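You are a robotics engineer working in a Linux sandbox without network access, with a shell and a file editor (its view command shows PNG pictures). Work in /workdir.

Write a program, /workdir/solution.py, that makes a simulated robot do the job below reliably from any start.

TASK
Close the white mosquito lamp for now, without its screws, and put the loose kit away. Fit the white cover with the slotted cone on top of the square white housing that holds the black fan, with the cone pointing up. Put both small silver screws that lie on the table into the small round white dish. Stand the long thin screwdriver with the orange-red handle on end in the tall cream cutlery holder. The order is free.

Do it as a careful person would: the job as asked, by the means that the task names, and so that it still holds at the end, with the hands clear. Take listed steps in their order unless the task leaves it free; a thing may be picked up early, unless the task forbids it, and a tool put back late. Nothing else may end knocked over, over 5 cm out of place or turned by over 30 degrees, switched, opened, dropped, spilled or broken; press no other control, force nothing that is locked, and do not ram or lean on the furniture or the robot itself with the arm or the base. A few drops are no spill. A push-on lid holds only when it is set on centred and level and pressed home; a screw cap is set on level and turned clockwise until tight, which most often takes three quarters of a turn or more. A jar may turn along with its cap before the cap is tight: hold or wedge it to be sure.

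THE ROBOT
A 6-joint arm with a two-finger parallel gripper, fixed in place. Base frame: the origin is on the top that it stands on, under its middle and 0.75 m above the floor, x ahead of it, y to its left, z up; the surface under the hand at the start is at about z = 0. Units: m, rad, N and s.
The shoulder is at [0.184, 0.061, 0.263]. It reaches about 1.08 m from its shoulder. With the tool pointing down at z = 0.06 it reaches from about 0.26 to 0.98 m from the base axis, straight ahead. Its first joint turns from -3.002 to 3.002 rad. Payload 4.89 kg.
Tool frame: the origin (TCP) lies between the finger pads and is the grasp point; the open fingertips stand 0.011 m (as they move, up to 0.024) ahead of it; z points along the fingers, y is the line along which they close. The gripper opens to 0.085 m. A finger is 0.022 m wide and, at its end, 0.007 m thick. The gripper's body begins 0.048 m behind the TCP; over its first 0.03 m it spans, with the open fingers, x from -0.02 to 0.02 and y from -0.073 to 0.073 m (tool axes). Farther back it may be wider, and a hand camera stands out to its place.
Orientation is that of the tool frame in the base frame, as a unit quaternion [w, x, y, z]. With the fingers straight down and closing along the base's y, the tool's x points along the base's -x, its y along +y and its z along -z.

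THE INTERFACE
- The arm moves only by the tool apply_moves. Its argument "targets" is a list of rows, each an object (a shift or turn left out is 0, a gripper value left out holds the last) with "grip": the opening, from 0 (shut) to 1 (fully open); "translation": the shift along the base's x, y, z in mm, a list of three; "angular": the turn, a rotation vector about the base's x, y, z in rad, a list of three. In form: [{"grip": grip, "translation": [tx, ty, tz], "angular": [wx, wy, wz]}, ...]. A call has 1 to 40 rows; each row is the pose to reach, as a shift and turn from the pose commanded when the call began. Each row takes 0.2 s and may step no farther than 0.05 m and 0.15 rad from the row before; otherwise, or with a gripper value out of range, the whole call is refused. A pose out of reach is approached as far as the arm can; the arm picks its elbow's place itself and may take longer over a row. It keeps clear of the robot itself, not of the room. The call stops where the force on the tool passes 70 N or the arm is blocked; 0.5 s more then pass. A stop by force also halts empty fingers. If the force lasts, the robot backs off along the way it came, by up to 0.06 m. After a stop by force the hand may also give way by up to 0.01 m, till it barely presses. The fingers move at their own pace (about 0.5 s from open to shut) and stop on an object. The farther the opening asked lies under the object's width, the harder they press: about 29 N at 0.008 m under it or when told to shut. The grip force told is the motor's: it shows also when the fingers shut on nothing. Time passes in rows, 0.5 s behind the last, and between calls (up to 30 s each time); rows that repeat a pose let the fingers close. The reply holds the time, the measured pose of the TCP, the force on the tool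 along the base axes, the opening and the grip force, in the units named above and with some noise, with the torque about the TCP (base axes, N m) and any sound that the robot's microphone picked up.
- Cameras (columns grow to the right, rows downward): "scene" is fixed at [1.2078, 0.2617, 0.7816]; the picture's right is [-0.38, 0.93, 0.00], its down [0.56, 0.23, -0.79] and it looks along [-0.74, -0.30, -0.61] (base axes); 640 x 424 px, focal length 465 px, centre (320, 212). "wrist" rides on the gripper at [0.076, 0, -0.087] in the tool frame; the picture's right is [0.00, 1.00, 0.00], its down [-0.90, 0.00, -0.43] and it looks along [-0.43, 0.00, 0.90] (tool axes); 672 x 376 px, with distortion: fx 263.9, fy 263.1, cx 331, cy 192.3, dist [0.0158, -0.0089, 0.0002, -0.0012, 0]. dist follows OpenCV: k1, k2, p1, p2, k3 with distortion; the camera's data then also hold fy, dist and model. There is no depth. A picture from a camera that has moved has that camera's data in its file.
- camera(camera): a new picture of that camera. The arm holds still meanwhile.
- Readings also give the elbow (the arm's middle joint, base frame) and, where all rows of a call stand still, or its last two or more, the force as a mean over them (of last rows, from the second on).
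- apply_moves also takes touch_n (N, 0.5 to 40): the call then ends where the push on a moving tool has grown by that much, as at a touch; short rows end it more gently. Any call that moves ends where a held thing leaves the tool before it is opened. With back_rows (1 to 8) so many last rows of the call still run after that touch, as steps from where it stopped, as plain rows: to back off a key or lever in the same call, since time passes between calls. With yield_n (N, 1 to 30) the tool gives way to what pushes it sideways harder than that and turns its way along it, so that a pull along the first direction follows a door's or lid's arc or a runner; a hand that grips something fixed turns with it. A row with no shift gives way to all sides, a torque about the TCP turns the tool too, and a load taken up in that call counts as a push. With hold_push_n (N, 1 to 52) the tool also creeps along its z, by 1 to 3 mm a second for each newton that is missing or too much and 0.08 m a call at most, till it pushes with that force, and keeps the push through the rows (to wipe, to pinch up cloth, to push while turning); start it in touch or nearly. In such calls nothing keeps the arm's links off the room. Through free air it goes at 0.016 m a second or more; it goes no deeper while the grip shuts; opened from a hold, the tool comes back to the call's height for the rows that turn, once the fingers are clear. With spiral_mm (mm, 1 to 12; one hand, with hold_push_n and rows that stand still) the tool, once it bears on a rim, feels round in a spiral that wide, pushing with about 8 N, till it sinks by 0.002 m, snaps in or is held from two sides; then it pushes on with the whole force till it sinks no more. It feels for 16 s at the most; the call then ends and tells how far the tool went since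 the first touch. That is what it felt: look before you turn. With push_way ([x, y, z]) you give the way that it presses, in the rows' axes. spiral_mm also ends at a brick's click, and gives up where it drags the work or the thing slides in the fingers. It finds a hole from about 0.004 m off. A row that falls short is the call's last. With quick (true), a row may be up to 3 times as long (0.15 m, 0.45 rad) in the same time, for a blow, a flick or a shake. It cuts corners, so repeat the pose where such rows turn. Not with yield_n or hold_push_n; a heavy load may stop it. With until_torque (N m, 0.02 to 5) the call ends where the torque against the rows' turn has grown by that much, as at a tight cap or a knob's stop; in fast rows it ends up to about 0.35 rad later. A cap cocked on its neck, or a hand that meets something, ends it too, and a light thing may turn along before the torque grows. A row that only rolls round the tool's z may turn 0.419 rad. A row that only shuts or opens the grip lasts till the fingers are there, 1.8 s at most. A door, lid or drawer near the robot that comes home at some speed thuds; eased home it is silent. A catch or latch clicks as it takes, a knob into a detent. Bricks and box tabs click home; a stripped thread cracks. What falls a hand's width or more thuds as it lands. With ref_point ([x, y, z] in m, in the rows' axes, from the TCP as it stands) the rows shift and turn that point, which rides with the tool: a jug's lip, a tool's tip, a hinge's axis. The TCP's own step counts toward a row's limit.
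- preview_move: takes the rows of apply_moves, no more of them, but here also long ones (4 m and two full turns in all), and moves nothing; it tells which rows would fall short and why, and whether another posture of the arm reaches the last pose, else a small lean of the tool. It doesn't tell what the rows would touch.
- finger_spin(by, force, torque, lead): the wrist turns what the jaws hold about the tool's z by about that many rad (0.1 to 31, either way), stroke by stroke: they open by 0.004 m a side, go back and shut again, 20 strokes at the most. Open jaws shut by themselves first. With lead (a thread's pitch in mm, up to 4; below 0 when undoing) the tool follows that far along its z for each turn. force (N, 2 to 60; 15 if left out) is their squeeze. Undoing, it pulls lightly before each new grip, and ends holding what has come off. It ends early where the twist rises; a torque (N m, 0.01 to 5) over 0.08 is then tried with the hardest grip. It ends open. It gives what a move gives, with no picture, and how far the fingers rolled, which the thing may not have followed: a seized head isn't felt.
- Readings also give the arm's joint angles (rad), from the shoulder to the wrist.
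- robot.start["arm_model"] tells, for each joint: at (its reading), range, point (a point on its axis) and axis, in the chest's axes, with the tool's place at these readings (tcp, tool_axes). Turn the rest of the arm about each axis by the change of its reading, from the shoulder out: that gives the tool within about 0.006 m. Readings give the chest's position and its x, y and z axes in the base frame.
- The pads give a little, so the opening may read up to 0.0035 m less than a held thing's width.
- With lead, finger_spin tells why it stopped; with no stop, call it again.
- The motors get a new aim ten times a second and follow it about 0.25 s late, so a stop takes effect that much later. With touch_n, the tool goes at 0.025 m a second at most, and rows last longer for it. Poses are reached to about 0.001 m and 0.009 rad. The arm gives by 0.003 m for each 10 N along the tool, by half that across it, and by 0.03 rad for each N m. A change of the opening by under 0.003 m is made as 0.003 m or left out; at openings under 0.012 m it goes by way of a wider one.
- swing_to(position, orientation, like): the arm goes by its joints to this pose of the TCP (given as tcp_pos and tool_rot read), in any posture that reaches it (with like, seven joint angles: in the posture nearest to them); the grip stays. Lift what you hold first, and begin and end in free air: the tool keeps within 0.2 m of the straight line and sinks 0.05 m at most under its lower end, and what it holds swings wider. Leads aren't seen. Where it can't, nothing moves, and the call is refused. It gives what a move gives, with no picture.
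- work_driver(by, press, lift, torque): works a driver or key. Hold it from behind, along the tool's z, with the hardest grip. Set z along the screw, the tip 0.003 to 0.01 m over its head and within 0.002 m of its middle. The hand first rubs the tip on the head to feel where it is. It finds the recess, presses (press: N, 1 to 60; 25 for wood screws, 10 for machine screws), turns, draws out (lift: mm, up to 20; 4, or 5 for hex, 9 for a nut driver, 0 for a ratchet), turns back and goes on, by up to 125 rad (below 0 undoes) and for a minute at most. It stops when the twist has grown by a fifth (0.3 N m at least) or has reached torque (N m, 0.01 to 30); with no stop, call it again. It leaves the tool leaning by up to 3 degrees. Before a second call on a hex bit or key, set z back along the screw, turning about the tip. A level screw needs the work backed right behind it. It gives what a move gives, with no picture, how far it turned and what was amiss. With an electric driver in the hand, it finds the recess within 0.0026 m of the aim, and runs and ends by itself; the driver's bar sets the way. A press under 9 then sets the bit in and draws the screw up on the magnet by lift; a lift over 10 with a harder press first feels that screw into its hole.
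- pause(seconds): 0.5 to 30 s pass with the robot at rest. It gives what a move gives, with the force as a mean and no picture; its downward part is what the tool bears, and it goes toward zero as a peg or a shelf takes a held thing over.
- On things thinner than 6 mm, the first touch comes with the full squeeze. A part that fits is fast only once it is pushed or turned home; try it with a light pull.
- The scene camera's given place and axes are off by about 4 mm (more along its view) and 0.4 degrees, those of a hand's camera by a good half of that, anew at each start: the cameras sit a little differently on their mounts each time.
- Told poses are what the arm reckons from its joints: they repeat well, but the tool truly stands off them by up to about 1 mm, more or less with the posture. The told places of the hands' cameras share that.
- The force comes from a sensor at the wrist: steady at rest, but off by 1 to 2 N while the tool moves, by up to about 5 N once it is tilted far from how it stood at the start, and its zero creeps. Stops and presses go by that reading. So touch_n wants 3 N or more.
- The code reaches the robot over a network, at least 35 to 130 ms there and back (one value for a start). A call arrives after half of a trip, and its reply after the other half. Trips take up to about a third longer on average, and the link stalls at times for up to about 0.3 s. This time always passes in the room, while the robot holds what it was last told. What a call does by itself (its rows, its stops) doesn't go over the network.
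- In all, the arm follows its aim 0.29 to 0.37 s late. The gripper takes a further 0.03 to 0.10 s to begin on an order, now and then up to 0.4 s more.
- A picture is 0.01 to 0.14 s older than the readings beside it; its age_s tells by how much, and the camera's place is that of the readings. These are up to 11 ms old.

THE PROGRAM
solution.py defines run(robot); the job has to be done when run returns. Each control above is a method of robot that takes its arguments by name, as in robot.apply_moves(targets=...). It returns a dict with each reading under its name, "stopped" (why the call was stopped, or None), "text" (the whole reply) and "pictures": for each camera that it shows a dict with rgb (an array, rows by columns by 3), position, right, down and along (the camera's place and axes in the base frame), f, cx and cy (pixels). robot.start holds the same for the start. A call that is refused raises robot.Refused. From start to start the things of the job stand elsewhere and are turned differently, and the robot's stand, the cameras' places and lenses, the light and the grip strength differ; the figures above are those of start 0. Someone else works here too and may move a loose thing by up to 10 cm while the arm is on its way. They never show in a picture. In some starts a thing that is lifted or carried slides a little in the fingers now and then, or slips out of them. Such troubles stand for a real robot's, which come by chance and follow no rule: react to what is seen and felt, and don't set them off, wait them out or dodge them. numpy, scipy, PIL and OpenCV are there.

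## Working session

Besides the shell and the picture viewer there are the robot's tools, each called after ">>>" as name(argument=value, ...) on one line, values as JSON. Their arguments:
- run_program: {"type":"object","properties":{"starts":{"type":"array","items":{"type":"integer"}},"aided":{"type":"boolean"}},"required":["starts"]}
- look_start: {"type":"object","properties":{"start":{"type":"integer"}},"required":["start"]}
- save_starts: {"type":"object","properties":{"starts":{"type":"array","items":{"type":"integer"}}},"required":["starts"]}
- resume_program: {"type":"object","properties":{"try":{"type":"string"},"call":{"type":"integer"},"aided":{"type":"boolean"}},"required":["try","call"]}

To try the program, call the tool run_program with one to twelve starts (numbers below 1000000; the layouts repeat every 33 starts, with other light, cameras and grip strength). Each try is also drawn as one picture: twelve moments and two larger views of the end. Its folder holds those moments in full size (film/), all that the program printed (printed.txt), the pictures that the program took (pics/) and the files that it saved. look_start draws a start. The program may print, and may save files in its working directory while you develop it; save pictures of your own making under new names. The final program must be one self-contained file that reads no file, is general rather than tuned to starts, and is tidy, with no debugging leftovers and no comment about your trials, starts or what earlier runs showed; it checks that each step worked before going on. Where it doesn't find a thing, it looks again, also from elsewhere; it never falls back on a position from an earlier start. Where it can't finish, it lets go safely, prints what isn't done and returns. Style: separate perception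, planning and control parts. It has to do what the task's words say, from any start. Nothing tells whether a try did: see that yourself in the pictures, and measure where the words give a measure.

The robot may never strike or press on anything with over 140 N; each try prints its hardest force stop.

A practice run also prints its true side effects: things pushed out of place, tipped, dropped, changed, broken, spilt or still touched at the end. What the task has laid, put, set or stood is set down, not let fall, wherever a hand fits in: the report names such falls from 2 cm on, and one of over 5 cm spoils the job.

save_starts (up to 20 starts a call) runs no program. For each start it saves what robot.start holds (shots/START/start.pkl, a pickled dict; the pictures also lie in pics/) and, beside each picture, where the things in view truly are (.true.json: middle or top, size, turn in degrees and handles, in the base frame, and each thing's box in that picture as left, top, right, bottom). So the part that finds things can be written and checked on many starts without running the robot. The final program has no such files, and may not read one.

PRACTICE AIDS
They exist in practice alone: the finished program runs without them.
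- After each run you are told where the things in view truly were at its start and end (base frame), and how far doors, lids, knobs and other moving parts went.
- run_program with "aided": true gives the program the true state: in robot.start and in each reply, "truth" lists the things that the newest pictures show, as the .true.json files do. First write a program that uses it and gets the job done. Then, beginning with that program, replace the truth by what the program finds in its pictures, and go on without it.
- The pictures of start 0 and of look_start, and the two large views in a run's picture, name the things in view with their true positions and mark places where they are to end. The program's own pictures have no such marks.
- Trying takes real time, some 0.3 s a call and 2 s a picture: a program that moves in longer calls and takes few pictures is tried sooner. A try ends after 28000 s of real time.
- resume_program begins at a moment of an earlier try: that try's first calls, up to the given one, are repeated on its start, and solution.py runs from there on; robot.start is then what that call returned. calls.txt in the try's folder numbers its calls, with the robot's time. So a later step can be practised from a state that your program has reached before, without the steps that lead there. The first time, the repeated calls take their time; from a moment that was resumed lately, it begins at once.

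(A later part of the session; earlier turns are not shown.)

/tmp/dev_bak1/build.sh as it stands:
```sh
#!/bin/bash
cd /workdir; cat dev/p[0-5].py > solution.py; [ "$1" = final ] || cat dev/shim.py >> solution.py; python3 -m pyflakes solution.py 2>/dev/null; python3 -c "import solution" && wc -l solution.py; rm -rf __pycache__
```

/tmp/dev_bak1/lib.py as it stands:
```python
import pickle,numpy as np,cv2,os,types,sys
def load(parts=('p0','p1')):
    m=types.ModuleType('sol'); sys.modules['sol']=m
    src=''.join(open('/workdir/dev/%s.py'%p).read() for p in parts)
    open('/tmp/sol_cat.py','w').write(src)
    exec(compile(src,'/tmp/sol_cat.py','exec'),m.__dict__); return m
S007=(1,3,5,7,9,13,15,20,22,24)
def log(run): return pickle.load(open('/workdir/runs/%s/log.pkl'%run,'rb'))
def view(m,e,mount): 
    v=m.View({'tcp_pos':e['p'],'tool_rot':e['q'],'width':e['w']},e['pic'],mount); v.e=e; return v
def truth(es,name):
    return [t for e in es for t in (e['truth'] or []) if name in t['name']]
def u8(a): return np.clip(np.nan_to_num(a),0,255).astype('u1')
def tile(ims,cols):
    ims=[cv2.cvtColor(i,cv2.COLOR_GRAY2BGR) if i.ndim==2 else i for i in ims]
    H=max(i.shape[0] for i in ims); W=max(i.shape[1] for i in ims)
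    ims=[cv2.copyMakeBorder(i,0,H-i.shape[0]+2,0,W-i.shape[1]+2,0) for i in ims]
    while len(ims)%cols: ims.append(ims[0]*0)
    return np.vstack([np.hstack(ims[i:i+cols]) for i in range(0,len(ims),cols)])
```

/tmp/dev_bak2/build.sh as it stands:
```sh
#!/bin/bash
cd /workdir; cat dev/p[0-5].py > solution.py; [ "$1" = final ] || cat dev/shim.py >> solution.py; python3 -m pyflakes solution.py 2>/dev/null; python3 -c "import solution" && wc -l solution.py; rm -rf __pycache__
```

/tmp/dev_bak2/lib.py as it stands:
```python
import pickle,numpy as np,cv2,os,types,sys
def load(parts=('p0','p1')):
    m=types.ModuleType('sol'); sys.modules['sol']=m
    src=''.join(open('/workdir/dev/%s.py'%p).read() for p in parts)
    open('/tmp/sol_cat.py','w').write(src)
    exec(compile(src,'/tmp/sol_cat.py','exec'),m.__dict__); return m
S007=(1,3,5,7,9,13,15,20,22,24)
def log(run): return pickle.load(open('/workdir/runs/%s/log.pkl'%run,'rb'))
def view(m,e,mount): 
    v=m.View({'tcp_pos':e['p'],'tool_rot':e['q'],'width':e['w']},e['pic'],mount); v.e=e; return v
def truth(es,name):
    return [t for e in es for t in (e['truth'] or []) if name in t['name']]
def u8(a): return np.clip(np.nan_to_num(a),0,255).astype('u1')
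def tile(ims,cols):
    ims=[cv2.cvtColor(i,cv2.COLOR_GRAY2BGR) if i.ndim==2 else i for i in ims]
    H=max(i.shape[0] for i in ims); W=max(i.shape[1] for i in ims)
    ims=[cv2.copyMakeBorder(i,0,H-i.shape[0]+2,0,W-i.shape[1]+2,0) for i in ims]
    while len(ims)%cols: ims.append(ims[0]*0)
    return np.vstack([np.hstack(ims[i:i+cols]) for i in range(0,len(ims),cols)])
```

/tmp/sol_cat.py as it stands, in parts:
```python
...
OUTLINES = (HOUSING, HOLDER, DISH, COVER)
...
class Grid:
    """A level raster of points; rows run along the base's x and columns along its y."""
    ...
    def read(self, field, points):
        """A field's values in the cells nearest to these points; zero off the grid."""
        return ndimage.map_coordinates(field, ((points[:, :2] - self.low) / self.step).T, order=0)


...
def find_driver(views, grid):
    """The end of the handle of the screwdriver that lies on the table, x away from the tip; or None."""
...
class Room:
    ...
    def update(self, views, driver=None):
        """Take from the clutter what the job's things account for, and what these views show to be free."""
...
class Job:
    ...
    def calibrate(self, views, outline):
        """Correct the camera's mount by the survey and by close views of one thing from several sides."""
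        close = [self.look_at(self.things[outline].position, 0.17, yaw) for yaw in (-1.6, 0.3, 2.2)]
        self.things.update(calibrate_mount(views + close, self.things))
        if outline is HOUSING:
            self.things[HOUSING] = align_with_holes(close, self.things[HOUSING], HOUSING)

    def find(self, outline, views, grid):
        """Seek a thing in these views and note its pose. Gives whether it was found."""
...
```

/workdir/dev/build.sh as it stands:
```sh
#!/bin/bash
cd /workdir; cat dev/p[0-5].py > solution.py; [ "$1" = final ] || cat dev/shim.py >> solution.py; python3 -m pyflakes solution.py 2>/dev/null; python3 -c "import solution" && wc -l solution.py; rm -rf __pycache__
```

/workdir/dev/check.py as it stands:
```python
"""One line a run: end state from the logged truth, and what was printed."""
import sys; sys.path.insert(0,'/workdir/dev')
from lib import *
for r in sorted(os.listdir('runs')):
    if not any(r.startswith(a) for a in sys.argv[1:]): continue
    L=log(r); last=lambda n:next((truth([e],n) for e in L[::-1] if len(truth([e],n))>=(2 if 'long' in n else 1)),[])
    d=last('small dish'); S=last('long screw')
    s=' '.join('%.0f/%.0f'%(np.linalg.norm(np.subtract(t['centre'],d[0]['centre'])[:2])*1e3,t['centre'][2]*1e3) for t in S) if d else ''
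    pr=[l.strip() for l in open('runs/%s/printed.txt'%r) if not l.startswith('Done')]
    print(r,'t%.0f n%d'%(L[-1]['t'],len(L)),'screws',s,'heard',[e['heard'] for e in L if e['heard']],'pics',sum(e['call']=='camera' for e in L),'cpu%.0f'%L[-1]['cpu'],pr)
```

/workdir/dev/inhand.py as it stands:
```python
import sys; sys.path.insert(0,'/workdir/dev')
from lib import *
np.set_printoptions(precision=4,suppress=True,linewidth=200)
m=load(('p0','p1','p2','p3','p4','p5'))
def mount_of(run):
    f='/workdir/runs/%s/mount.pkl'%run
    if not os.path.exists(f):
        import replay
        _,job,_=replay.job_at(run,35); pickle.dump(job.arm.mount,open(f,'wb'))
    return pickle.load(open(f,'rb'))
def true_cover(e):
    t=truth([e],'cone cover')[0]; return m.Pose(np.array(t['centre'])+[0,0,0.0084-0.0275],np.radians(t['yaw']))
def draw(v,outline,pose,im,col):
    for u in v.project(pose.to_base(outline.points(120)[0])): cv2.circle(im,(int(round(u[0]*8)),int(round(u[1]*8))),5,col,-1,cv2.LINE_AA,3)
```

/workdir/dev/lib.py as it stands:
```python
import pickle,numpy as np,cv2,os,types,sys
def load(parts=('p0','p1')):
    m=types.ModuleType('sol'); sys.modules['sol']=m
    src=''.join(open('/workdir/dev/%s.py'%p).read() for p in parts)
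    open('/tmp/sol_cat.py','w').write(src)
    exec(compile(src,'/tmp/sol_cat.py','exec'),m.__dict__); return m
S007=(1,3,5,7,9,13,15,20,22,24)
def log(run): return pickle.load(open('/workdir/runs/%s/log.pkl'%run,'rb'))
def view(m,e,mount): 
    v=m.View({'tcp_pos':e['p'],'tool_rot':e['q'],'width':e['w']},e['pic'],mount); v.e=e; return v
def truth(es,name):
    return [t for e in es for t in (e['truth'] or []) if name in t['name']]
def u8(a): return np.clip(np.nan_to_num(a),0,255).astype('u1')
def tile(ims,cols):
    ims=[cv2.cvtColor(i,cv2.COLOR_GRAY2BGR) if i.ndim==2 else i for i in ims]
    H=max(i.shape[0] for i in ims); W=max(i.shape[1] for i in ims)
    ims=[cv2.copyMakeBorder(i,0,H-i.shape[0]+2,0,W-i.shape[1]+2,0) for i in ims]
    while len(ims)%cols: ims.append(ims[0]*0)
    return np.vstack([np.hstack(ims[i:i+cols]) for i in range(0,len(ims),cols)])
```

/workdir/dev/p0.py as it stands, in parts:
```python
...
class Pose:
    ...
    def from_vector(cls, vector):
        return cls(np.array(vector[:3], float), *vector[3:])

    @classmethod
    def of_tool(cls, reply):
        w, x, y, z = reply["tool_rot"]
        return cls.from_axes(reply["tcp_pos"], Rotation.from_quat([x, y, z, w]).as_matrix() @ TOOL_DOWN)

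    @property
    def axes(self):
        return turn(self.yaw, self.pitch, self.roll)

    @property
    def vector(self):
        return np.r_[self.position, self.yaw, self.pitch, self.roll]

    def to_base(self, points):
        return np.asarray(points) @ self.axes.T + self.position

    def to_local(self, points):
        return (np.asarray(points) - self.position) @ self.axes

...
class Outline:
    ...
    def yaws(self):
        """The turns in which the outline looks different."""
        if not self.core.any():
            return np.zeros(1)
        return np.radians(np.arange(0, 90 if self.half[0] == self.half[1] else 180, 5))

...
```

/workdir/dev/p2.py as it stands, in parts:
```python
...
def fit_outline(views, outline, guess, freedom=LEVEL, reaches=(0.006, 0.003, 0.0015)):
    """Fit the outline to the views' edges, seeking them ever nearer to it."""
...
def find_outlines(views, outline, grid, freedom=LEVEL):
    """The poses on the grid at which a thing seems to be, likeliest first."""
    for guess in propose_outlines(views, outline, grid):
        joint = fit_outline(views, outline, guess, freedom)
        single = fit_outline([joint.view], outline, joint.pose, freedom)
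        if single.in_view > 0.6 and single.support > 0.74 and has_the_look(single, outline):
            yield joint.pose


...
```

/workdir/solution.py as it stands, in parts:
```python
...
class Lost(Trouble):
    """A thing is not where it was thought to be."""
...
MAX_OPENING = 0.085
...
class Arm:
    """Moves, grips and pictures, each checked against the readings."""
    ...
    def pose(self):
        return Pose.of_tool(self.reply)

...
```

```bash
cd /workdir && python3 - <<'E'
def edit(p,pairs):
    s=open(p).read()
    for a,b in pairs:
        assert s.count(a)==1,(s.count(a),a); s=s.replace(a,b)
    open(p,'w').write(s)
edit('dev/p2.py',[('''        joint = fit_outline(views, outline, guess, freedom)
        single''','''        joint = max((fit_outline(views, outline, replace(guess, yaw=guess.yaw + quarter), freedom)
                     for quarter in ((0, np.pi / 2) if outline.is_oblong else (0,))), key=lambda fit: fit.support)
        single''')])
edit('dev/p0.py',[('''    @property
    def yaws(self):''','''    @property
    def is_oblong(self):
        return self.half[0] != self.half[1]

    @property
    def yaws(self):'''),('90 if self.half[0] == self.half[1] else 180','180 if self.is_oblong else 90')])
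E
cat > dev/ed.py <<'E'
def edit(p,*pairs):
    p='/workdir/dev/%s.py'%p; s=open(p).read()
    for a,b in pairs:
        if isinstance(a,tuple): a=s[s.index(a[0]):s.index(a[1],s.index(a[0]))]
        assert s.count(a)==1,(s.count(a),a); s=s.replace(a,b)
    open(p,'w').write(s)
E
python3 - <<'E'
import sys; sys.path.insert(0,'/workdir/dev')
from inhand import *
sh=np.array([0.06,0,0.263])
def area(step): return m.Grid(sh+[0.15,-0.75,0],sh+[0.85,0.75,0],step)
for run in ('023_start23','023_start26','023_start29'):
    L=log(run); es=[e for e in L[:25] if e['call']=='camera']
    vs=[view(m,e,np.zeros(6)) for e in es]; print([p.vector[:4] for p in m.find_outlines(vs,m.HOLDER,area(0.002))])
E
cd /workdir; dev/build.sh
```

```text
[array([ 0.3659,  0.6146,  0.1791, -0.0026])]
[array([0.541 , 0.0518, 0.1791, 2.9818])]
[array([0.5412, 0.0497, 0.1791, 2.9868])]
1500 solution.py
```

>>> resume_program(try="020_start22", call=141, aided=true)

```text
start 22: the program ran to its end; ended at 457 s after 122 calls; force stops 0; side effects: none; picture: runs/024_start22/film.png
truly, at the start (base frame, m): slotted cone cover middle [0.509, -0.505, 0.027], turned -4.0 degrees; mosquito lamp housing middle [0.612, -0.219, 0.04], turned 87.0 degrees; small dish middle [0.64, 0.3, 0.011], turned 90.0 degrees; red screwdriver middle [0.641, 0.146, 0.006], turned 94.0 degrees; cutlery holder middle [0.543, 0.05, 0.11], turned 81.0 degrees; vented catch box middle [0.35, 0.27, 0.031], turned 98.0 degrees; insulating tape middle [0.515, 0.385, 0.01], turned 90.0 degrees; hot air brush switch middle [0.45, 0.133, 0.048], slid to -0.0 (shut 0.0, open 0.014); pliers middle [0.581, 0.44, 0.008], turned 127.0 degrees; top third parts cabinet drawer middle [0.489, 0.711, 0.171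], slid to 0.0 (shut 0.0, open 0.109); top second parts cabinet drawer middle [0.412, 0.711, 0.171], slid to 0.0 (shut 0.0, open 0.109); wooden box middle [0.288, 0.485, 0.03], turned 76.0 degrees; aa battery middle [0.478, 0.713, 0.16], turned 93.0 degrees; aa battery middle [0.422, 0.713, 0.16], turned 87.0 degrees; nut middle [0.572, 0.692, 0.157], turned 73.0 degrees
truly, at the end (base frame, m): slotted cone cover middle [0.611, -0.218, 0.101], turned -93.0 degrees; mosquito lamp housing middle [0.611, -0.218, 0.04], turned 87.0 degrees; long screw middle [0.646, 0.308, 0.006], turned -145.0 degrees; small dish middle [0.64, 0.3, 0.011], turned 90.0 degrees; long screw middle [0.63, 0.294, 0.006], turned -138.0 degrees; red screwdriver middle [0.565, 0.045, 0.113], turned 81.0 degrees; cutlery holder middle [0.543, 0.05, 0.11], turned 81.0 degrees; fan rotor middle [0.61, -0.217, 0.066], turned to 5.7 degrees (shut 0.0, open 360.0); lamp fan middle [0.61, -0.217, 0.065], turned 84.0 degrees; cook button middle [0.402, -0.364, 0.186], slid to -0.0 (shut 0.0, open 0.002); black screwdriver middle [0.625, -0.047, 0.011], turned -64.0 degrees; warm button middle [0.382, -0.386, 0.186], slid to -0.0 (shut 0.0, open 0.002); rice cooker lid middle [0.3, -0.279, 0.173], turned to 0.1 degrees (shut 0.0, open 88.0); rice cooker handle middle [0.284, -0.155, 0.13], turned to -0.0 degrees (shut 0.0, open 98.0); clear drip tray middle [0.543, 0.049, 0.013], turned 81.0 degrees; rice cooker middle [0.299, -0.276, 0.079], turned 97.0 degrees
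truly, parts that move: hot air brush switch slides from 0 (shut) to 14 (open) mm: -0 at the start, -0 to -0 on the way, -0 at the end; top third parts cabinet drawer slides from 0 (shut) to 109 (open) mm: 0 at the start, 0 to 0 on the way, 0 at the end; top second parts cabinet drawer slides from 0 (shut) to 109 (open) mm: 0 at the start, 0 to 0 on the way, 0 at the end; fan rotor turns from 0 (shut) to 360 (open) degrees: 5.7 at the start, 5.7 to 5.7 on the way, 5.7 at the end; rice cooker lid turns from 0 (shut) to 88 (open) degrees: 0.1 at the start, 0.1 to 0.1 on the way, 0.1 at the end; stop button slides from 0 (shut) to 2 (open) mm: -0 at the start, -0 to -0 on the way, -0 at the end; rice cooker handle turns from 0 (shut) to 98 (open) degrees: -0 at the start, -0 to -0 on the way, -0 at the end; cook button slides from 0 (shut) to 2 (open) mm: -0 at the start, -0 to -0 on the way, -0 at the end
Done: stand the screwdriver in the cutlery holder
Done: put both screws into the dish
  it slipped out of the fingers
Done: fit the cover on the housing
```

```bash
cd /workdir && python3 - <<'E'
import sys; sys.path.insert(0,'dev')
from ed import edit
edit('p5',(('''        found = [outline for outline in OUTLINES if self.find''','''        for screw in reversed('''),
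'''        missing = [outline for outline in OUTLINES if not self.find(outline, views, area(0.002))]
        if self.things and not self.arm.mount.any():
            self.room.update(views)
            self.calibrate(views, next(iter(self.things)))
            for outline in missing:
                self.find(outline, views, area(0.002))
        self.driver = find_driver(views, area(0.002))
        self.room.update(views, self.driver)
'''))
E
python3 dev/show.py 024_start22 reach_for 70 +cover | cut -c1-170
```

```text
46 reach_f/go  563.3 -431.0 101.9 69 -0 w54 F0.0   |564 -431 27 y-3 t0
48 reach_f/check_p/look cam 563.3 -431.1 101.9 69 -0 w54 F0.0   |564 -431 27 y-3 t0
49 reach_f/touch_d/feel  563.4 -431.2 72.6 69 -0 w54 F0.3   |564 -431 27 y-3 t0
51 reach_f/check_p/look cam 563.4 -431.2 72.7 69 -0 w54 F0.3   |564 -431 27 y-3 t0
52 weight  563.4 -431.2 72.7 69 -0 w54 F0.3   |564 -431 27 y-3 t0
53 take/grasp  563.4 -431.2 72.8 69 -0 w32 F0.5   |564 -431 27 y-3 t0
54 take  563.7 -431.2 102.8 69 -0 w32 F-1.1   |564 -431 58 y-3 t0
55 seat_co/go  561.9 -359.3 176.3 -6 0 w26 F-0.4  the held thing left t thud |547 -379 28 y-81 t0
56 survey/go  375.5 -382.1 342.5 -51 0 w26 F-0.1   |547 -379 27 y-81 t0
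87 survey/look cam 450.5 -472.9 315.5 -50 34 w85 F0.6   |547 -379 27 y-81 t0
88 tuck_le/go  450.6 -472.9 315.5 -50 34 w54 F0.6   |547 -379 27 y-81 t0
89 tuck_le/go  650.2 -219.0 163.3 -0 -0 w54 F-0.2   |547 -379 27 y-81 t0
91 tuck_le/look cam 650.2 -219.1 163.1 -0 0 w54 F-0.3   |547 -379 27 y-81 t0
92 locate/go  578.0 -378.9 121.3 -0 0 w54 F-0.6   |547 -379 27 y-81 t0
94 locate/look cam 578.0 -378.8 121.2 -0 0 w54 F-0.2   |547 -379 27 y-81 t0
95 reach_f/go  547.4 -379.1 101.8 23 0 w54 F0.4   |547 -379 27 y-81 t0
97 reach_f/check_p/look cam 547.5 -379.0 101.9 23 0 w54 F0.3   |547 -379 27 y-81 t0
98 reach_f/touch_d/feel  546.7 -378.8 72.7 23 0 w54 F0.2   |547 -379 27 y-81 t0
100 reach_f/check_p/look cam 546.7 -378.8 72.8 23 0 w54 F0.1   |547 -379 27 y-81 t0
101 weight  546.7 -378.8 72.8 23 0 w54 F0.1   |547 -379 27 y-81 t0
102 take/grasp  546.6 -378.9 73.0 23 -0 w32 F0.5   |547 -379 27 y-81 t0
103 take  546.5 -378.6 102.3 23 -0 w32 F-1.3   |547 -378 57 y-81 t0
104 seat_co/go  638.2 -351.2 177.1 12 0 w32 F-0.6   |638 -351 131 y-93 t1
106 seat_co/look_at/look cam 638.2 -351.4 177.1 12 0 w32 F-0.6   |638 -351 132 y-93 t1
107 seat_co/go  611.4 -218.8 176.4 11 0 w32 F-0.7   |611 -218 131 y-93 t1
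109 seat_co/look_at/look cam 611.4 -218.9 176.4 11 0 w32 F-0.6   |612 -218 131 y-93 t1
110 seat_co/press_h  610.6 -218.9 165.1 11 -0 w32 F0.0   |611 -219 119 y-93 t0
111 seat_co/press_h/weight  610.6 -218.9 165.2 11 -0 w32 F-0.2   |611 -219 119 y-93 t0
112 seat_co/press_h/feel  611.3 -218.7 146.8 12 -0 w32 F0.9  the force on the tool snap |612 -219 101 y-93 t0
113 seat_co/press_h  611.2 -219.0 151.4 12 0 w32 F-2.4   |611 -218 106 y-93 t1
114 seat_co/press_h/weight  611.3 -219.1 151.4 12 -0 w32 F-2.5   |611 -218 106 y-93 t1
115 seat_co/press_h/feel  611.3 -219.2 147.6 12 -0 w32 F0.3  the force on the tool  |611 -218 102 y-93 t1
```

```bash
cd /workdir && cat > dev/drop.py <<'E'


# practice only: lets go once of each kind of thing on its way, to exercise the recovery
_DROPS = {'put_driver_in_holder': 1, 'lay_screw_in_dish': 1, 'seat_cover': 1}
_plain_call = Arm.call
def _call(self, rows, **options):
    fr = _sys._getframe(1); st = []
    while fr: st.append(fr.f_code.co_name); fr = fr.f_back
    kind = next((k for k in _DROPS if k in st and _DROPS[k]), None)
    if kind and 'go' in st and self.is_holding and len(rows) > 5:
        rng = np.random.default_rng(int(abs(self.mount).sum() * 1e7) + len(kind))
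        if len(rows) < 25 or rng.random() < 0.7:
            _DROPS[kind] -= 1
            k = int(rng.integers(2, len(rows) - 2)); g = (self.width + 0.012) / MAX_OPENING
            self.least_width = None
            _plain_call(self, rows[:k] + [dict(r, grip=g) for r in rows[k:k + 3]])
            print('  [dropped', kind, k, len(rows), self.pose.position.round(3), ']')
            _plain_call(self, [{'grip': 0.0}] * 2)
            raise Lost("it slipped out of the fingers")
    return _plain_call(self, rows, **options)
Arm.call = _call
E
dev/build.sh && cat dev/drop.py >> solution.py && python3 -c "import solution"; rm -rf __pycache__
```

```text
1503 solution.py
```

>>> run_program(starts=[30,31,32,38], aided=true)

```text
start 30: the program ran to its end; ended at 973 s after 553 calls; force stops 0; side effects: red screwdriver on the floor; cone cover was dropped, not set down; red screwdriver was dropped, not set down; picture: runs/025_start30/film.png
truly, at the start (base frame, m): slotted cone cover middle [0.63, -0.31, 0.027], turned 90.0 degrees; mosquito lamp housing middle [0.612, -0.168, 0.04], turned 87.0 degrees; small dish middle [0.64, 0.35, 0.011], turned 90.0 degrees; red screwdriver middle [0.641, 0.196, 0.006], turned 94.0 degrees; cutlery holder middle [0.543, 0.1, 0.11], turned 81.0 degrees; hot air brush switch middle [0.45, 0.183, 0.048], slid to -0.0 (shut 0.0, open 0.014)
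truly, at the end (base frame, m): slotted cone cover middle [0.612, -0.168, 0.101], turned 87.0 degrees; mosquito lamp housing middle [0.612, -0.168, 0.04], turned 87.0 degrees; long screw middle [0.643, -0.039, 0.002], turned 161.0 degrees; small dish middle [0.64, 0.35, 0.011], turned 90.0 degrees; long screw middle [0.65, -0.058, 0.002], turned 90.0 degrees; red screwdriver middle [1.316, 0.295, -0.743], turned -27.0 degrees; cutlery holder middle [0.543, 0.1, 0.11], turned 81.0 degrees; fan rotor middle [0.611, -0.168, 0.066], turned to 9.4 degrees (shut 0.0, open 360.0); lamp fan middle [0.611, -0.168, 0.065], turned 84.0 degrees; cook button middle [0.402, -0.314, 0.186], slid to -0.0 (shut 0.0, open 0.002); warm button middle [0.382, -0.336, 0.186], slid to -0.0 (shut 0.0, open 0.002); black screwdriver middle [0.625, 0.004, 0.011], turned -64.0 degrees; rice cooker lid middle [0.3, -0.229, 0.173], turned to 0.1 degrees (shut 0.0, open 88.0); rice cooker handle middle [0.284, -0.105, 0.13], turned to -0.0 degrees (shut 0.0, open 98.0); clear drip tray middle [0.543, 0.099, 0.013], turned 81.0 degrees; rice cooker middle [0.3, -0.225, 0.079], turned 97.0 degrees
truly, parts that move: hot air brush switch slides from 0 (shut) to 14 (open) mm: -0 at the start, -0 to -0 on the way, -0 at the end; cook button slides from 0 (shut) to 2 (open) mm: -0 at the start, -0 to -0 on the way, -0 at the end; warm button slides from 0 (shut) to 2 (open) mm: -0 at the start, -0 to -0 on the way, -0 at the end; rice cooker lid turns from 0 (shut) to 88 (open) degrees: 0.1 at the start, 0.1 to 0.1 on the way, 0.1 at the end; lid release button slides from 0 (shut) to 4 (open) mm: -0 at the start, -0 to -0 on the way, -0 at the end; stop button slides from 0 (shut) to 2 (open) mm: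 -0 at the start, -0 to -0 on the way, -0 at the end; rice cooker handle turns from 0 (shut) to 98 (open) degrees: -0 at the start, -0 to -0 on the way, -0 at the end; fan rotor turns from 0 (shut) to 360 (open) degrees: 5 at the start, 5 to 9.4 on the way, 9.4 at the end
  [dropped put_driver_in_holder 11 25 [0.66  0.161 0.321] ]
  it slipped out of the fingers
  the screwdriver is not in the holder
  the screwdriver is not in the holder
  the screwdriver is not in the holder
  the screwdriver is not in the holder
  the screwdriver is not in the holder
  the screwdriver is not in the holder
NOT done: stand the screwdriver in the cutlery holder (the screwdriver is not in the holder)
  [dropped lay_screw_in_dish 17 25 [0.65  0.006 0.068] ]
  it slipped out of the fingers
  something is in the way
  something is in the way
  something is in the way
  something is in the way
  something is in the way
  something is in the way
NOT done: put both screws into the dish (something is in the way)
  the cover has moved
  [dropped seat_cover 7 10 [ 0.641 -0.3    0.176] ]
  it slipped out of the fingers
Done: fit the cover on the housing

start 31: the program ran to its end; ended at 892 s after 506 calls; force stops 0; side effects: red screwdriver on the floor; picture: runs/025_start31/film.png
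truly, at the start (base frame, m): slotted cone cover middle [0.562, -0.356, 0.027], turned -71.0 degrees; mosquito lamp housing middle [0.612, -0.219, 0.04], turned 87.0 degrees; small dish middle [0.64, 0.3, 0.011], turned 90.0 degrees; red screwdriver middle [0.641, 0.146, 0.006], turned 94.0 degrees; cutlery holder middle [0.543, 0.05, 0.11], turned 81.0 degrees; vented catch box middle [0.35, 0.27, 0.031], turned 98.0 degrees; hot air brush switch middle [0.45, 0.133, 0.048], slid to -0.0 (shut 0.0, open 0.014); insulating tape middle [0.515, 0.385, 0.01], turned 90.0 degrees; hot air brush middle [0.443, 0.119, 0.024], turned 92.0 degrees
truly, at the end (base frame, m): slotted cone cover middle [0.612, -0.219, 0.101], turned -93.0 degrees; mosquito lamp housing middle [0.612, -0.219, 0.04], turned 87.0 degrees; small dish middle [0.64, 0.3, 0.011], turned 90.0 degrees; cutlery holder middle [0.543, 0.05, 0.11], turned 81.0 degrees; fan rotor middle [0.611, -0.218, 0.066], turned to 5.6 degrees (shut 0.0, open 360.0); lamp fan middle [0.611, -0.218, 0.065], turned 84.0 degrees; cook button middle [0.402, -0.364, 0.186], slid to -0.0 (shut 0.0, open 0.002); warm button middle [0.382, -0.386, 0.186], slid to -0.0 (shut 0.0, open 0.002); black screwdriver middle [0.625, -0.047, 0.011], turned -64.0 degrees; rice cooker lid middle [0.3, -0.279, 0.173], turned to 0.1 degrees (shut 0.0, open 88.0); rice cooker handle middle [0.284, -0.155, 0.13], turned to -0.0 degrees (shut 0.0, open 98.0); rice cooker middle [0.299, -0.276, 0.079], turned 97.0 degrees; lid release button middle [0.319, -0.437, 0.139], slid to -0.0 (shut 0.0, open 0.004); clear drip tray middle [0.543, 0.049, 0.013], turned 81.0 degrees; stop button middle [0.242, -0.398, 0.186], slid to -0.0 (shut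 0.0, open 0.002); green marker middle [0.433, 0.04, 0.008], turned -39.0 degrees
truly, parts that move: hot air brush switch slides from 0 (shut) to 14 (open) mm: -0 at the start, -0 to -0 on the way, -0 at the end; cook button slides from 0 (shut) to 2 (open) mm: -0 at the start, -0 to -0 on the way, -0 at the end; warm button slides from 0 (shut) to 2 (open) mm: -0 at the start, -0 to -0 on the way, -0 at the end; rice cooker lid turns from 0 (shut) to 88 (open) degrees: 0.1 at the start, 0.1 to 0.1 on the way, 0.1 at the end; stop button slides from 0 (shut) to 2 (open) mm: -0 at the start, -0 to -0 on the way, -0 at the end; lid release button slides from 0 (shut) to 4 (open) mm: -0 at the start, -0 to -0 on the way, -0 at the end; rice cooker handle turns from 0 (shut) to 98 (open) degrees: -0 at the start, -0 to -0 on the way, -0 at the end; fan rotor turns from 0 (shut) to 360 (open) degrees: 5 at the start, 5 to 5.6 on the way, 5.6 at the end
  [dropped put_driver_in_holder 15 25 [0.641 0.099 0.398] ]
  it slipped out of the fingers
  the screwdriver is not in the holder
  the screwdriver is not in the holder
  the screwdriver is not in the holder
  the screwdriver is not in the holder
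  the screwdriver is not in the holder
  the screwdriver is not in the holder
NOT done: stand the screwdriver in the cutlery holder (the screwdriver is not in the holder)
  [dropped lay_screw_in_dish 2 8 [0.659 0.262 0.068] ]
  it slipped out of the fingers
Done: put both screws into the dish
  [dropped seat_cover 3 8 [ 0.574 -0.353  0.177] ]
  it slipped out of the fingers
Done: fit the cover on the housing

start 32: the program ran to its end; ended at 550 s after 298 calls; force stops 0; side effects: none; picture: runs/025_start32/film.png
truly, at the start (base frame, m): slotted cone cover middle [0.63, -0.36, 0.027], turned 90.0 degrees; mosquito lamp housing middle [0.612, -0.219, 0.04], turned 87.0 degrees; small dish middle [0.64, 0.3, 0.011], turned 90.0 degrees; red screwdriver middle [0.641, 0.146, 0.006], turned 94.0 degrees; cutlery holder middle [0.543, 0.05, 0.11], turned 81.0 degrees; cook button middle [0.402, -0.364, 0.186], slid to -0.0 (shut 0.0, open 0.002); warm button middle [0.382, -0.386, 0.186], slid to -0.0 (shut 0.0, open 0.002); rice cooker lid middle [0.3, -0.279, 0.173], turned to 0.1 degrees (shut 0.0, open 88.0); stop button middle [0.242, -0.398, 0.186], slid to -0.0 (shut 0.0, open 0.002); rice cooker handle middle [0.284, -0.155, 0.13], turned to -0.0 degrees (shut 0.0, open 98.0); rice cooker middle [0.299, -0.276, 0.079], turned 97.0 degrees; fan lead middle [0.573, -0.19, 0.078]; fan rotor middle [0.611, -0.218, 0.066], turned to 5.0 degrees (shut 0.0, open 360.0); lamp fan middle [0.611, -0.218, 0.065], turned 84.0 degrees
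truly, at the end (base frame, m): slotted cone cover middle [0.612, -0.217, 0.101], turned 87.0 degrees; mosquito lamp housing middle [0.612, -0.217, 0.04], turned 87.0 degrees; small dish middle [0.64, 0.3, 0.011], turned 90.0 degrees; long screw middle [0.654, 0.296, 0.006], turned 147.0 degrees; red screwdriver middle [0.566, 0.045, 0.113], turned 82.0 degrees; cutlery holder middle [0.543, 0.05, 0.11], turned 81.0 degrees; fan rotor middle [0.611, -0.217, 0.066], turned to 5.6 degrees (shut 0.0, open 360.0); lamp fan middle [0.611, -0.217, 0.065], turned 84.0 degrees; cook button middle [0.402, -0.364, 0.186], slid to -0.0 (shut 0.0, open 0.002); black screwdriver middle [0.625, -0.047, 0.011], turned -64.0 degrees; rice cooker lid middle [0.3, -0.279, 0.173], turned to 0.1 degrees (shut 0.0, open 88.0); rice cooker handle middle [0.284, -0.155, 0.13], turned to -0.0 degrees (shut 0.0, open 98.0); clear drip tray middle [0.543, 0.049, 0.013], turned 81.0 degrees; rice cooker middle [0.299, -0.276, 0.079], turned 97.0 degrees
truly, parts that move: cook button slides from 0 (shut) to 2 (open) mm: -0 at the start, -0 to -0 on the way, -0 at the end; warm button slides from 0 (shut) to 2 (open) mm: -0 at the start, -0 to -0 on the way, -0 at the end; rice cooker lid turns from 0 (shut) to 88 (open) degrees: 0.1 at the start, 0.1 to 0.1 on the way, 0.1 at the end; stop button slides from 0 (shut) to 2 (open) mm: -0 at the start, -0 to -0 on the way, -0 at the end; rice cooker handle turns from 0 (shut) to 98 (open) degrees: -0 at the start, -0 to -0 on the way, -0 at the end; fan rotor turns from 0 (shut) to 360 (open) degrees: 5 at the start, 5 to 5.6 on the way, 5.6 at the end; hot air brush switch slides from 0 (shut) to 14 (open) mm: -0 at the start, -0 to -0 on the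 way, -0 at the end; power strip switch turns from -12 (shut) to 12 (open) degrees: 12 at the start, 12 to 12 on the way, 12 at the end
  [dropped put_driver_in_holder 5 25 [0.688 0.128 0.208] ]
  it slipped out of the fingers
Done: stand the screwdriver in the cutlery holder
  [dropped lay_screw_in_dish 22 25 [0.679 0.195 0.068] ]
  it slipped out of the fingers
Done: put both screws into the dish
  [dropped seat_cover 3 7 [ 0.605 -0.353  0.176] ]
  it slipped out of the fingers
Done: fit the cover on the housing

start 38: the program ran to its end; ended at 620 s after 358 calls; force stops 0; side effects: none; picture: runs/025_start38/film.png
truly, at the start (base frame, m): slotted cone cover middle [0.67, -0.443, 0.027], turned 115.0 degrees; mosquito lamp housing middle [0.612, -0.168, 0.04], turned 87.0 degrees; small dish middle [0.697, 0.324, 0.011], turned 78.0 degrees; red screwdriver middle [0.641, 0.196, 0.006], turned 94.0 degrees; cutlery holder middle [0.543, 0.1, 0.11], turned 81.0 degrees; warm button middle [0.382, -0.336, 0.186], slid to -0.0 (shut 0.0, open 0.002); cook button middle [0.402, -0.314, 0.186], slid to -0.0 (shut 0.0, open 0.002); stop button middle [0.242, -0.348, 0.186], slid to -0.0 (shut 0.0, open 0.002); rice cooker lid middle [0.3, -0.229, 0.173], turned to 0.1 degrees (shut 0.0, open 88.0)
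truly, at the end (base frame, m): slotted cone cover middle [0.61, -0.169, 0.101], turned 87.0 degrees; mosquito lamp housing middle [0.61, -0.169, 0.04], turned 87.0 degrees; long screw middle [0.692, 0.231, 0.002], turned -70.0 degrees; small dish middle [0.697, 0.324, 0.011], turned 78.0 degrees; red screwdriver middle [0.571, 0.094, 0.114], turned 81.0 degrees; cutlery holder middle [0.543, 0.1, 0.11], turned 81.0 degrees; fan rotor middle [0.61, -0.169, 0.066], turned to 5.7 degrees (shut 0.0, open 360.0); lamp fan middle [0.61, -0.169, 0.065], turned 84.0 degrees; cook button middle [0.402, -0.314, 0.186], slid to -0.0 (shut 0.0, open 0.002); black screwdriver middle [0.625, 0.004, 0.011], turned -64.0 degrees; rice cooker lid middle [0.3, -0.229, 0.173], turned to 0.1 degrees (shut 0.0, open 88.0); rice cooker handle middle [0.284, -0.105, 0.13], turned to -0.0 degrees (shut 0.0, open 98.0); rice cooker middle [0.3, -0.225, 0.079], turned 97.0 degrees; clear drip tray middle [0.543, 0.099, 0.013], turned 81.0 degrees; green marker middle [0.433, 0.09, 0.008], turned -39.0 degrees
truly, parts that move: warm button slides from 0 (shut) to 2 (open) mm: -0 at the start, -0 to -0 on the way, -0 at the end; cook button slides from 0 (shut) to 2 (open) mm: -0 at the start, -0 to -0 on the way, -0 at the end; stop button slides from 0 (shut) to 2 (open) mm: -0 at the start, -0 to -0 on the way, -0 at the end; rice cooker lid turns from 0 (shut) to 88 (open) degrees: 0.1 at the start, 0.1 to 0.1 on the way, 0.1 at the end; rice cooker handle turns from 0 (shut) to 98 (open) degrees: -0 at the start, -0 to -0 on the way, -0 at the end; fan rotor turns from 0 (shut) to 360 (open) degrees: 5 at the start, 5 to 5.7 on the way, 5.7 at the end; hot air brush switch slides from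 0 (shut) to 14 (open) mm: -0 at the start, -0 to -0 on the way, -0 at the end; power strip switch turns from -12 (shut) to 12 (open) degrees: 12 at the start, 12 to 12 on the way, 12 at the end
Done: stand the screwdriver in the cutlery holder
  [dropped lay_screw_in_dish 2 7 [0.689 0.309 0.068] ]
  it slipped out of the fingers
  something is in the way
  something is in the way
  something is in the way
  something is in the way
  something is in the way
  something is in the way
NOT done: put both screws into the dish (something is in the way)
  [dropped seat_cover 4 12 [ 0.649 -0.372  0.176] ]
  it slipped out of the fingers
  the cover has moved
  it slipped out of the fingers
Done: fit the cover on the housing
```

```bash
cd /workdir && python3 dev/show.py 025_start30 reach_for 120 +cover +housing | grep -v 'check_p\|tuck_le/go' | cut -c1-170; python3 dev/show.py 025_start38 reach_for 200 +cover | grep  'seat_co\|take' | cut -c1-170
```

```text
469 reach_f/go/_call  630.9 -310.2 102.4 -0 -0 w54 F0.2   |561 -302 27 y95 t0 |612 -168 40 y87 t0
474 tuck_le/look cam 650.0 -168.5 162.8 -0 -0 w54 F0.3   |540 -299 27 y94 t0 |612 -168 40 y87 t0
475 locate/go/_call  661.7 -310.1 121.2 -0 -0 w54 F0.6   |540 -299 27 y94 t0 |612 -168 40 y87 t0
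477 locate/look cam 661.8 -309.9 121.4 -0 -0 w54 F0.4   |540 -299 27 y94 t0 |612 -168 40 y87 t0
478 locate/go/_call  632.0 -289.0 171.0 86 0 w54 F-0.7   |540 -299 27 y94 t0 |612 -168 40 y87 t0
480 locate/look cam 632.0 -289.0 171.0 86 0 w54 F-0.6   |540 -299 27 y94 t0 |612 -168 40 y87 t0
481 reach_f/go/_call  560.9 -296.6 133.1 -50 0 w54 F-0.2   |540 -299 27 y94 t0 |612 -168 40 y87 t0
482 reach_f/go/_call  539.8 -299.5 102.6 -161 -0 w54 F0.1   |540 -299 27 y94 t0 |612 -168 40 y87 t0
485 ach_f/touch_d/feel/_call  540.3 -298.8 71.8 -160 -0 w54 F-0.3   |540 -299 27 y94 t0 |612 -168 40 y87 t0
488 weight  540.4 -298.8 71.9 -160 -0 w54 F-0.4   |540 -299 27 y94 t0 |612 -168 40 y87 t0
489 take/grasp/_call  540.4 -298.7 72.2 -160 -0 w32 F0.2   |540 -299 27 y94 t0 |612 -168 40 y87 t0
490 take/_call  540.2 -298.9 102.1 -160 -0 w32 F-0.5   |539 -299 57 y94 t0 |612 -168 40 y87 t0
491 seat_co/go/_call  640.7 -300.4 175.7 -167 -0 w44 F-0.2  thud |615 -300 27 y90 t0 |612 -168 40 y87 t0
492 seat_co/go/_call  640.7 -300.6 175.8 -167 -0 w0 F-0.4   |615 -300 27 y90 t0 |612 -168 40 y87 t0
493 survey/go/_call  442.9 -315.6 363.0 -40 0 w0 F0.1   |615 -300 27 y90 t0 |612 -168 40 y87 t0
518 survey/look cam 533.2 -390.5 335.0 -40 34 w85 F-0.2   |615 -300 27 y90 t0 |612 -168 40 y87 t0
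522 tuck_le/look cam 650.6 -168.5 163.0 -0 0 w54 F-0.4   |615 -300 27 y90 t0 |612 -168 40 y87 t0
523 locate/go/_call  646.3 -300.9 121.2 0 -0 w54 F0.2   |615 -300 27 y90 t0 |612 -168 40 y87 t0
525 locate/look cam 646.2 -300.9 121.1 0 -0 w54 F0.2   |615 -300 27 y90 t0 |612 -168 40 y87 t0
526 reach_f/go/_call  615.2 -299.8 102.5 0 0 w54 F-0.2   |615 -300 27 y90 t0 |612 -168 40 y87 t0
529 ach_f/touch_d/feel/_call  615.0 -300.5 72.1 0 0 w54 F0.0   |615 -300 27 y90 t0 |612 -168 40 y87 t0
532 weight  615.0 -300.5 72.0 0 0 w54 F0.0   |615 -300 27 y90 t0 |612 -168 40 y87 t0
533 take/grasp/_call  615.1 -300.5 72.4 -0 0 w30 F1.8   |615 -300 27 y90 t0 |612 -168 40 y87 t0
534 take/_call  615.0 -300.3 101.6 0 0 w30 F-1.0   |615 -300 57 y90 t0 |612 -168 40 y87 t0
535 seat_co/go/_call  605.9 -304.4 176.4 -2 0 w32 F-0.7   |605 -304 131 y83 t0 |612 -168 40 y87 t0
537 seat_co/look_at/look cam 606.0 -304.3 176.3 -2 0 w32 F-0.8   |605 -304 131 y83 t0 |612 -168 40 y87 t0
538 seat_co/go/_call  611.6 -167.9 175.9 1 -0 w33 F-1.1   |611 -168 130 y87 t0 |612 -168 40 y87 t0
540 seat_co/look_at/look cam 611.6 -168.0 175.8 1 -0 w33 F-0.8   |612 -168 130 y87 t1 |612 -168 40 y87 t0
541 seat_co/press_h/_call  611.1 -168.8 164.3 1 -0 w33 F-0.4   |611 -169 119 y87 t0 |612 -168 40 y87 t0
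542 seat_co/press_h/weight  611.1 -168.8 164.3 1 -0 w33 F-0.3   |611 -169 119 y87 t0 |612 -168 40 y87 t0
543 at_co/press_h/feel/_call  611.9 -168.7 146.9 1 -0 w33 F1.1  the force on the tool snap |612 -169 101 y87 t0 |612 -169 40 y87 t0
544 seat_co/press_h/_call  611.9 -168.4 151.3 1 -0 w33 F-1.8   |612 -168 106 y87 t0 |612 -168 44 y87 t0
545 seat_co/press_h/weight  611.9 -168.4 151.3 1 -0 w33 F-1.8   |612 -168 106 y87 t0 |612 -168 44 y87 t0
546 at_co/press_h/feel/_call  612.1 -168.5 147.0 1 -0 w33 F0.6  the force on the tool  |612 -168 101 y87 t0 |612 -168 40 y87 t0
547 let_go/release/_call  612.1 -168.5 147.0 1 -0 w54 F0.3   |612 -168 101 y87 t0 |612 -168 40 y87 t0
548 let_go/_call  612.0 -168.4 177.1 1 -0 w54 F-0.6   |612 -168 101 y87 t0 |612 -168 40 y87 t0
549 locate/go/_call  640.9 -167.8 207.4 1 -0 w54 F-0.2   |612 -168 101 y87 t0 |612 -168 40 y87 t0
551 locate/look cam 640.9 -167.9 207.5 1 -0 w54 F-0.1   |612 -168 101 y87 t0 |612 -168 40 y87 t0
552 _call  641.1 -168.3 300.0 1 -0 w54 F-0.2   |612 -168 101 y87 t0 |612 -168 40 y87 t0
234 take/grasp/_call  669.8 -442.8 72.6 34 0 w32 F0.8   |670 -443 27 y114 t0
235 take/_call  669.9 -443.0 102.3 34 0 w32 F-0.1   |670 -442 57 y114 t0
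236 seat_co/go/_call  649.1 -372.0 176.5 21 0 w44 F0.1   |658 -400 27 y100 t0
237 seat_co/go/_call  649.1 -372.1 176.3 21 0 w0 F0.2   |658 -400 27 y100 t0
290 take/grasp/_call  578.5 -431.2 71.9 0 0 w32 F1.0   |578 -431 27 y101 t0
291 take/_call  578.6 -431.6 102.3 0 0 w26 F0.4  the held thing left t  |577 -429 28 y97 t0
338 take/grasp/_call  578.7 -428.9 72.9 0 -0 w33 F1.6   |578 -429 27 y97 t0
339 take/_call  578.3 -428.7 102.4 0 -0 w33 F0.0   |578 -428 57 y97 t0
340 seat_co/go/_call  588.3 -301.5 176.2 -10 -0 w33 F0.1   |588 -301 131 y87 t0
342 seat_co/look_at/look cam 588.2 -301.6 176.1 -10 -0 w33 F0.2   |588 -301 131 y87 t0
343 seat_co/go/_call  612.3 -168.9 176.8 -10 -0 w32 F0.5   |611 -168 131 y92 t0
345 seat_co/look_at/look cam 612.3 -169.1 176.7 -10 -0 w32 F0.5   |611 -169 131 y92 t0
346 seat_co/press_h/_call  611.9 -169.0 165.1 -15 -0 w32 F0.5   |611 -169 120 y87 t0
347 seat_co/press_h/weight  611.9 -168.9 165.1 -15 -0 w32 F0.6   |611 -169 120 y87 t0
349 seat_co/press_h/_call  611.3 -169.3 151.4 -15 -0 w32 F-1.4   |611 -169 106 y87 t0
350 seat_co/press_h/weight  611.3 -169.2 151.4 -15 -0 w32 F-1.7   |611 -169 106 y87 t0
```

```bash
cd /workdir && python3 - <<'E'
import sys; sys.path.insert(0,'/workdir/dev')
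from lib import *
ims=[]
for run in ('025_start30','025_start38'):
    L=log(run); k=next(i for i,e in enumerate(L) if 'lay_screw' in e['tag'])
    idx=[i for i,e in enumerate(L) if i>k and e['call']=='camera' and 'lying_screw' in e['tag']]
    print(run,idx); ims.append(cv2.cvtColor(L[idx[1]]['pic']['rgb'],cv2.COLOR_RGB2BGR))
    for e in L[idx[1]:idx[1]+5]: print(e['tag'][-30:],np.round(e['p'],4),e['stopped'])
cv2.imwrite('dev/m1.png',tile(ims,2))
E
```

```text
025_start30 [350, 369, 388, 407, 426, 445]
screw/close_views/look_at/look [ 0.6864 -0.059   0.0848] None
crew/go/set_opening/_call/call [ 0.6864 -0.059   0.0848] None
rew/go/follow/trace/_call/call [ 0.6463 -0.0584  0.0547] None
uch_down/feel/trace/_call/call [ 0.6471 -0.0589  0.0284] stopped in row 9: the force on the tool changed by as much as was asked; the commanded pose now lies on the row's line, as far along as the tool got
n/move/follow/trace/_call/call [ 0.6459 -0.0579  0.0545] None
025_start38 [115, 140, 155, 167, 179, 191, 203]
screw/close_views/look_at/look [0.7301 0.2309 0.0853] None
crew/go/set_opening/_call/call [0.7301 0.2309 0.0852] None
rew/go/follow/trace/_call/call [0.6904 0.2303 0.0537] None
uch_down/feel/trace/_call/call [0.6901 0.2304 0.0287] stopped in row 9: the force on the tool changed by as much as was asked; the commanded pose now lies on the row's line, as far along as the tool got
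n/move/follow/trace/_call/call [0.6902 0.2306 0.0537] None
```

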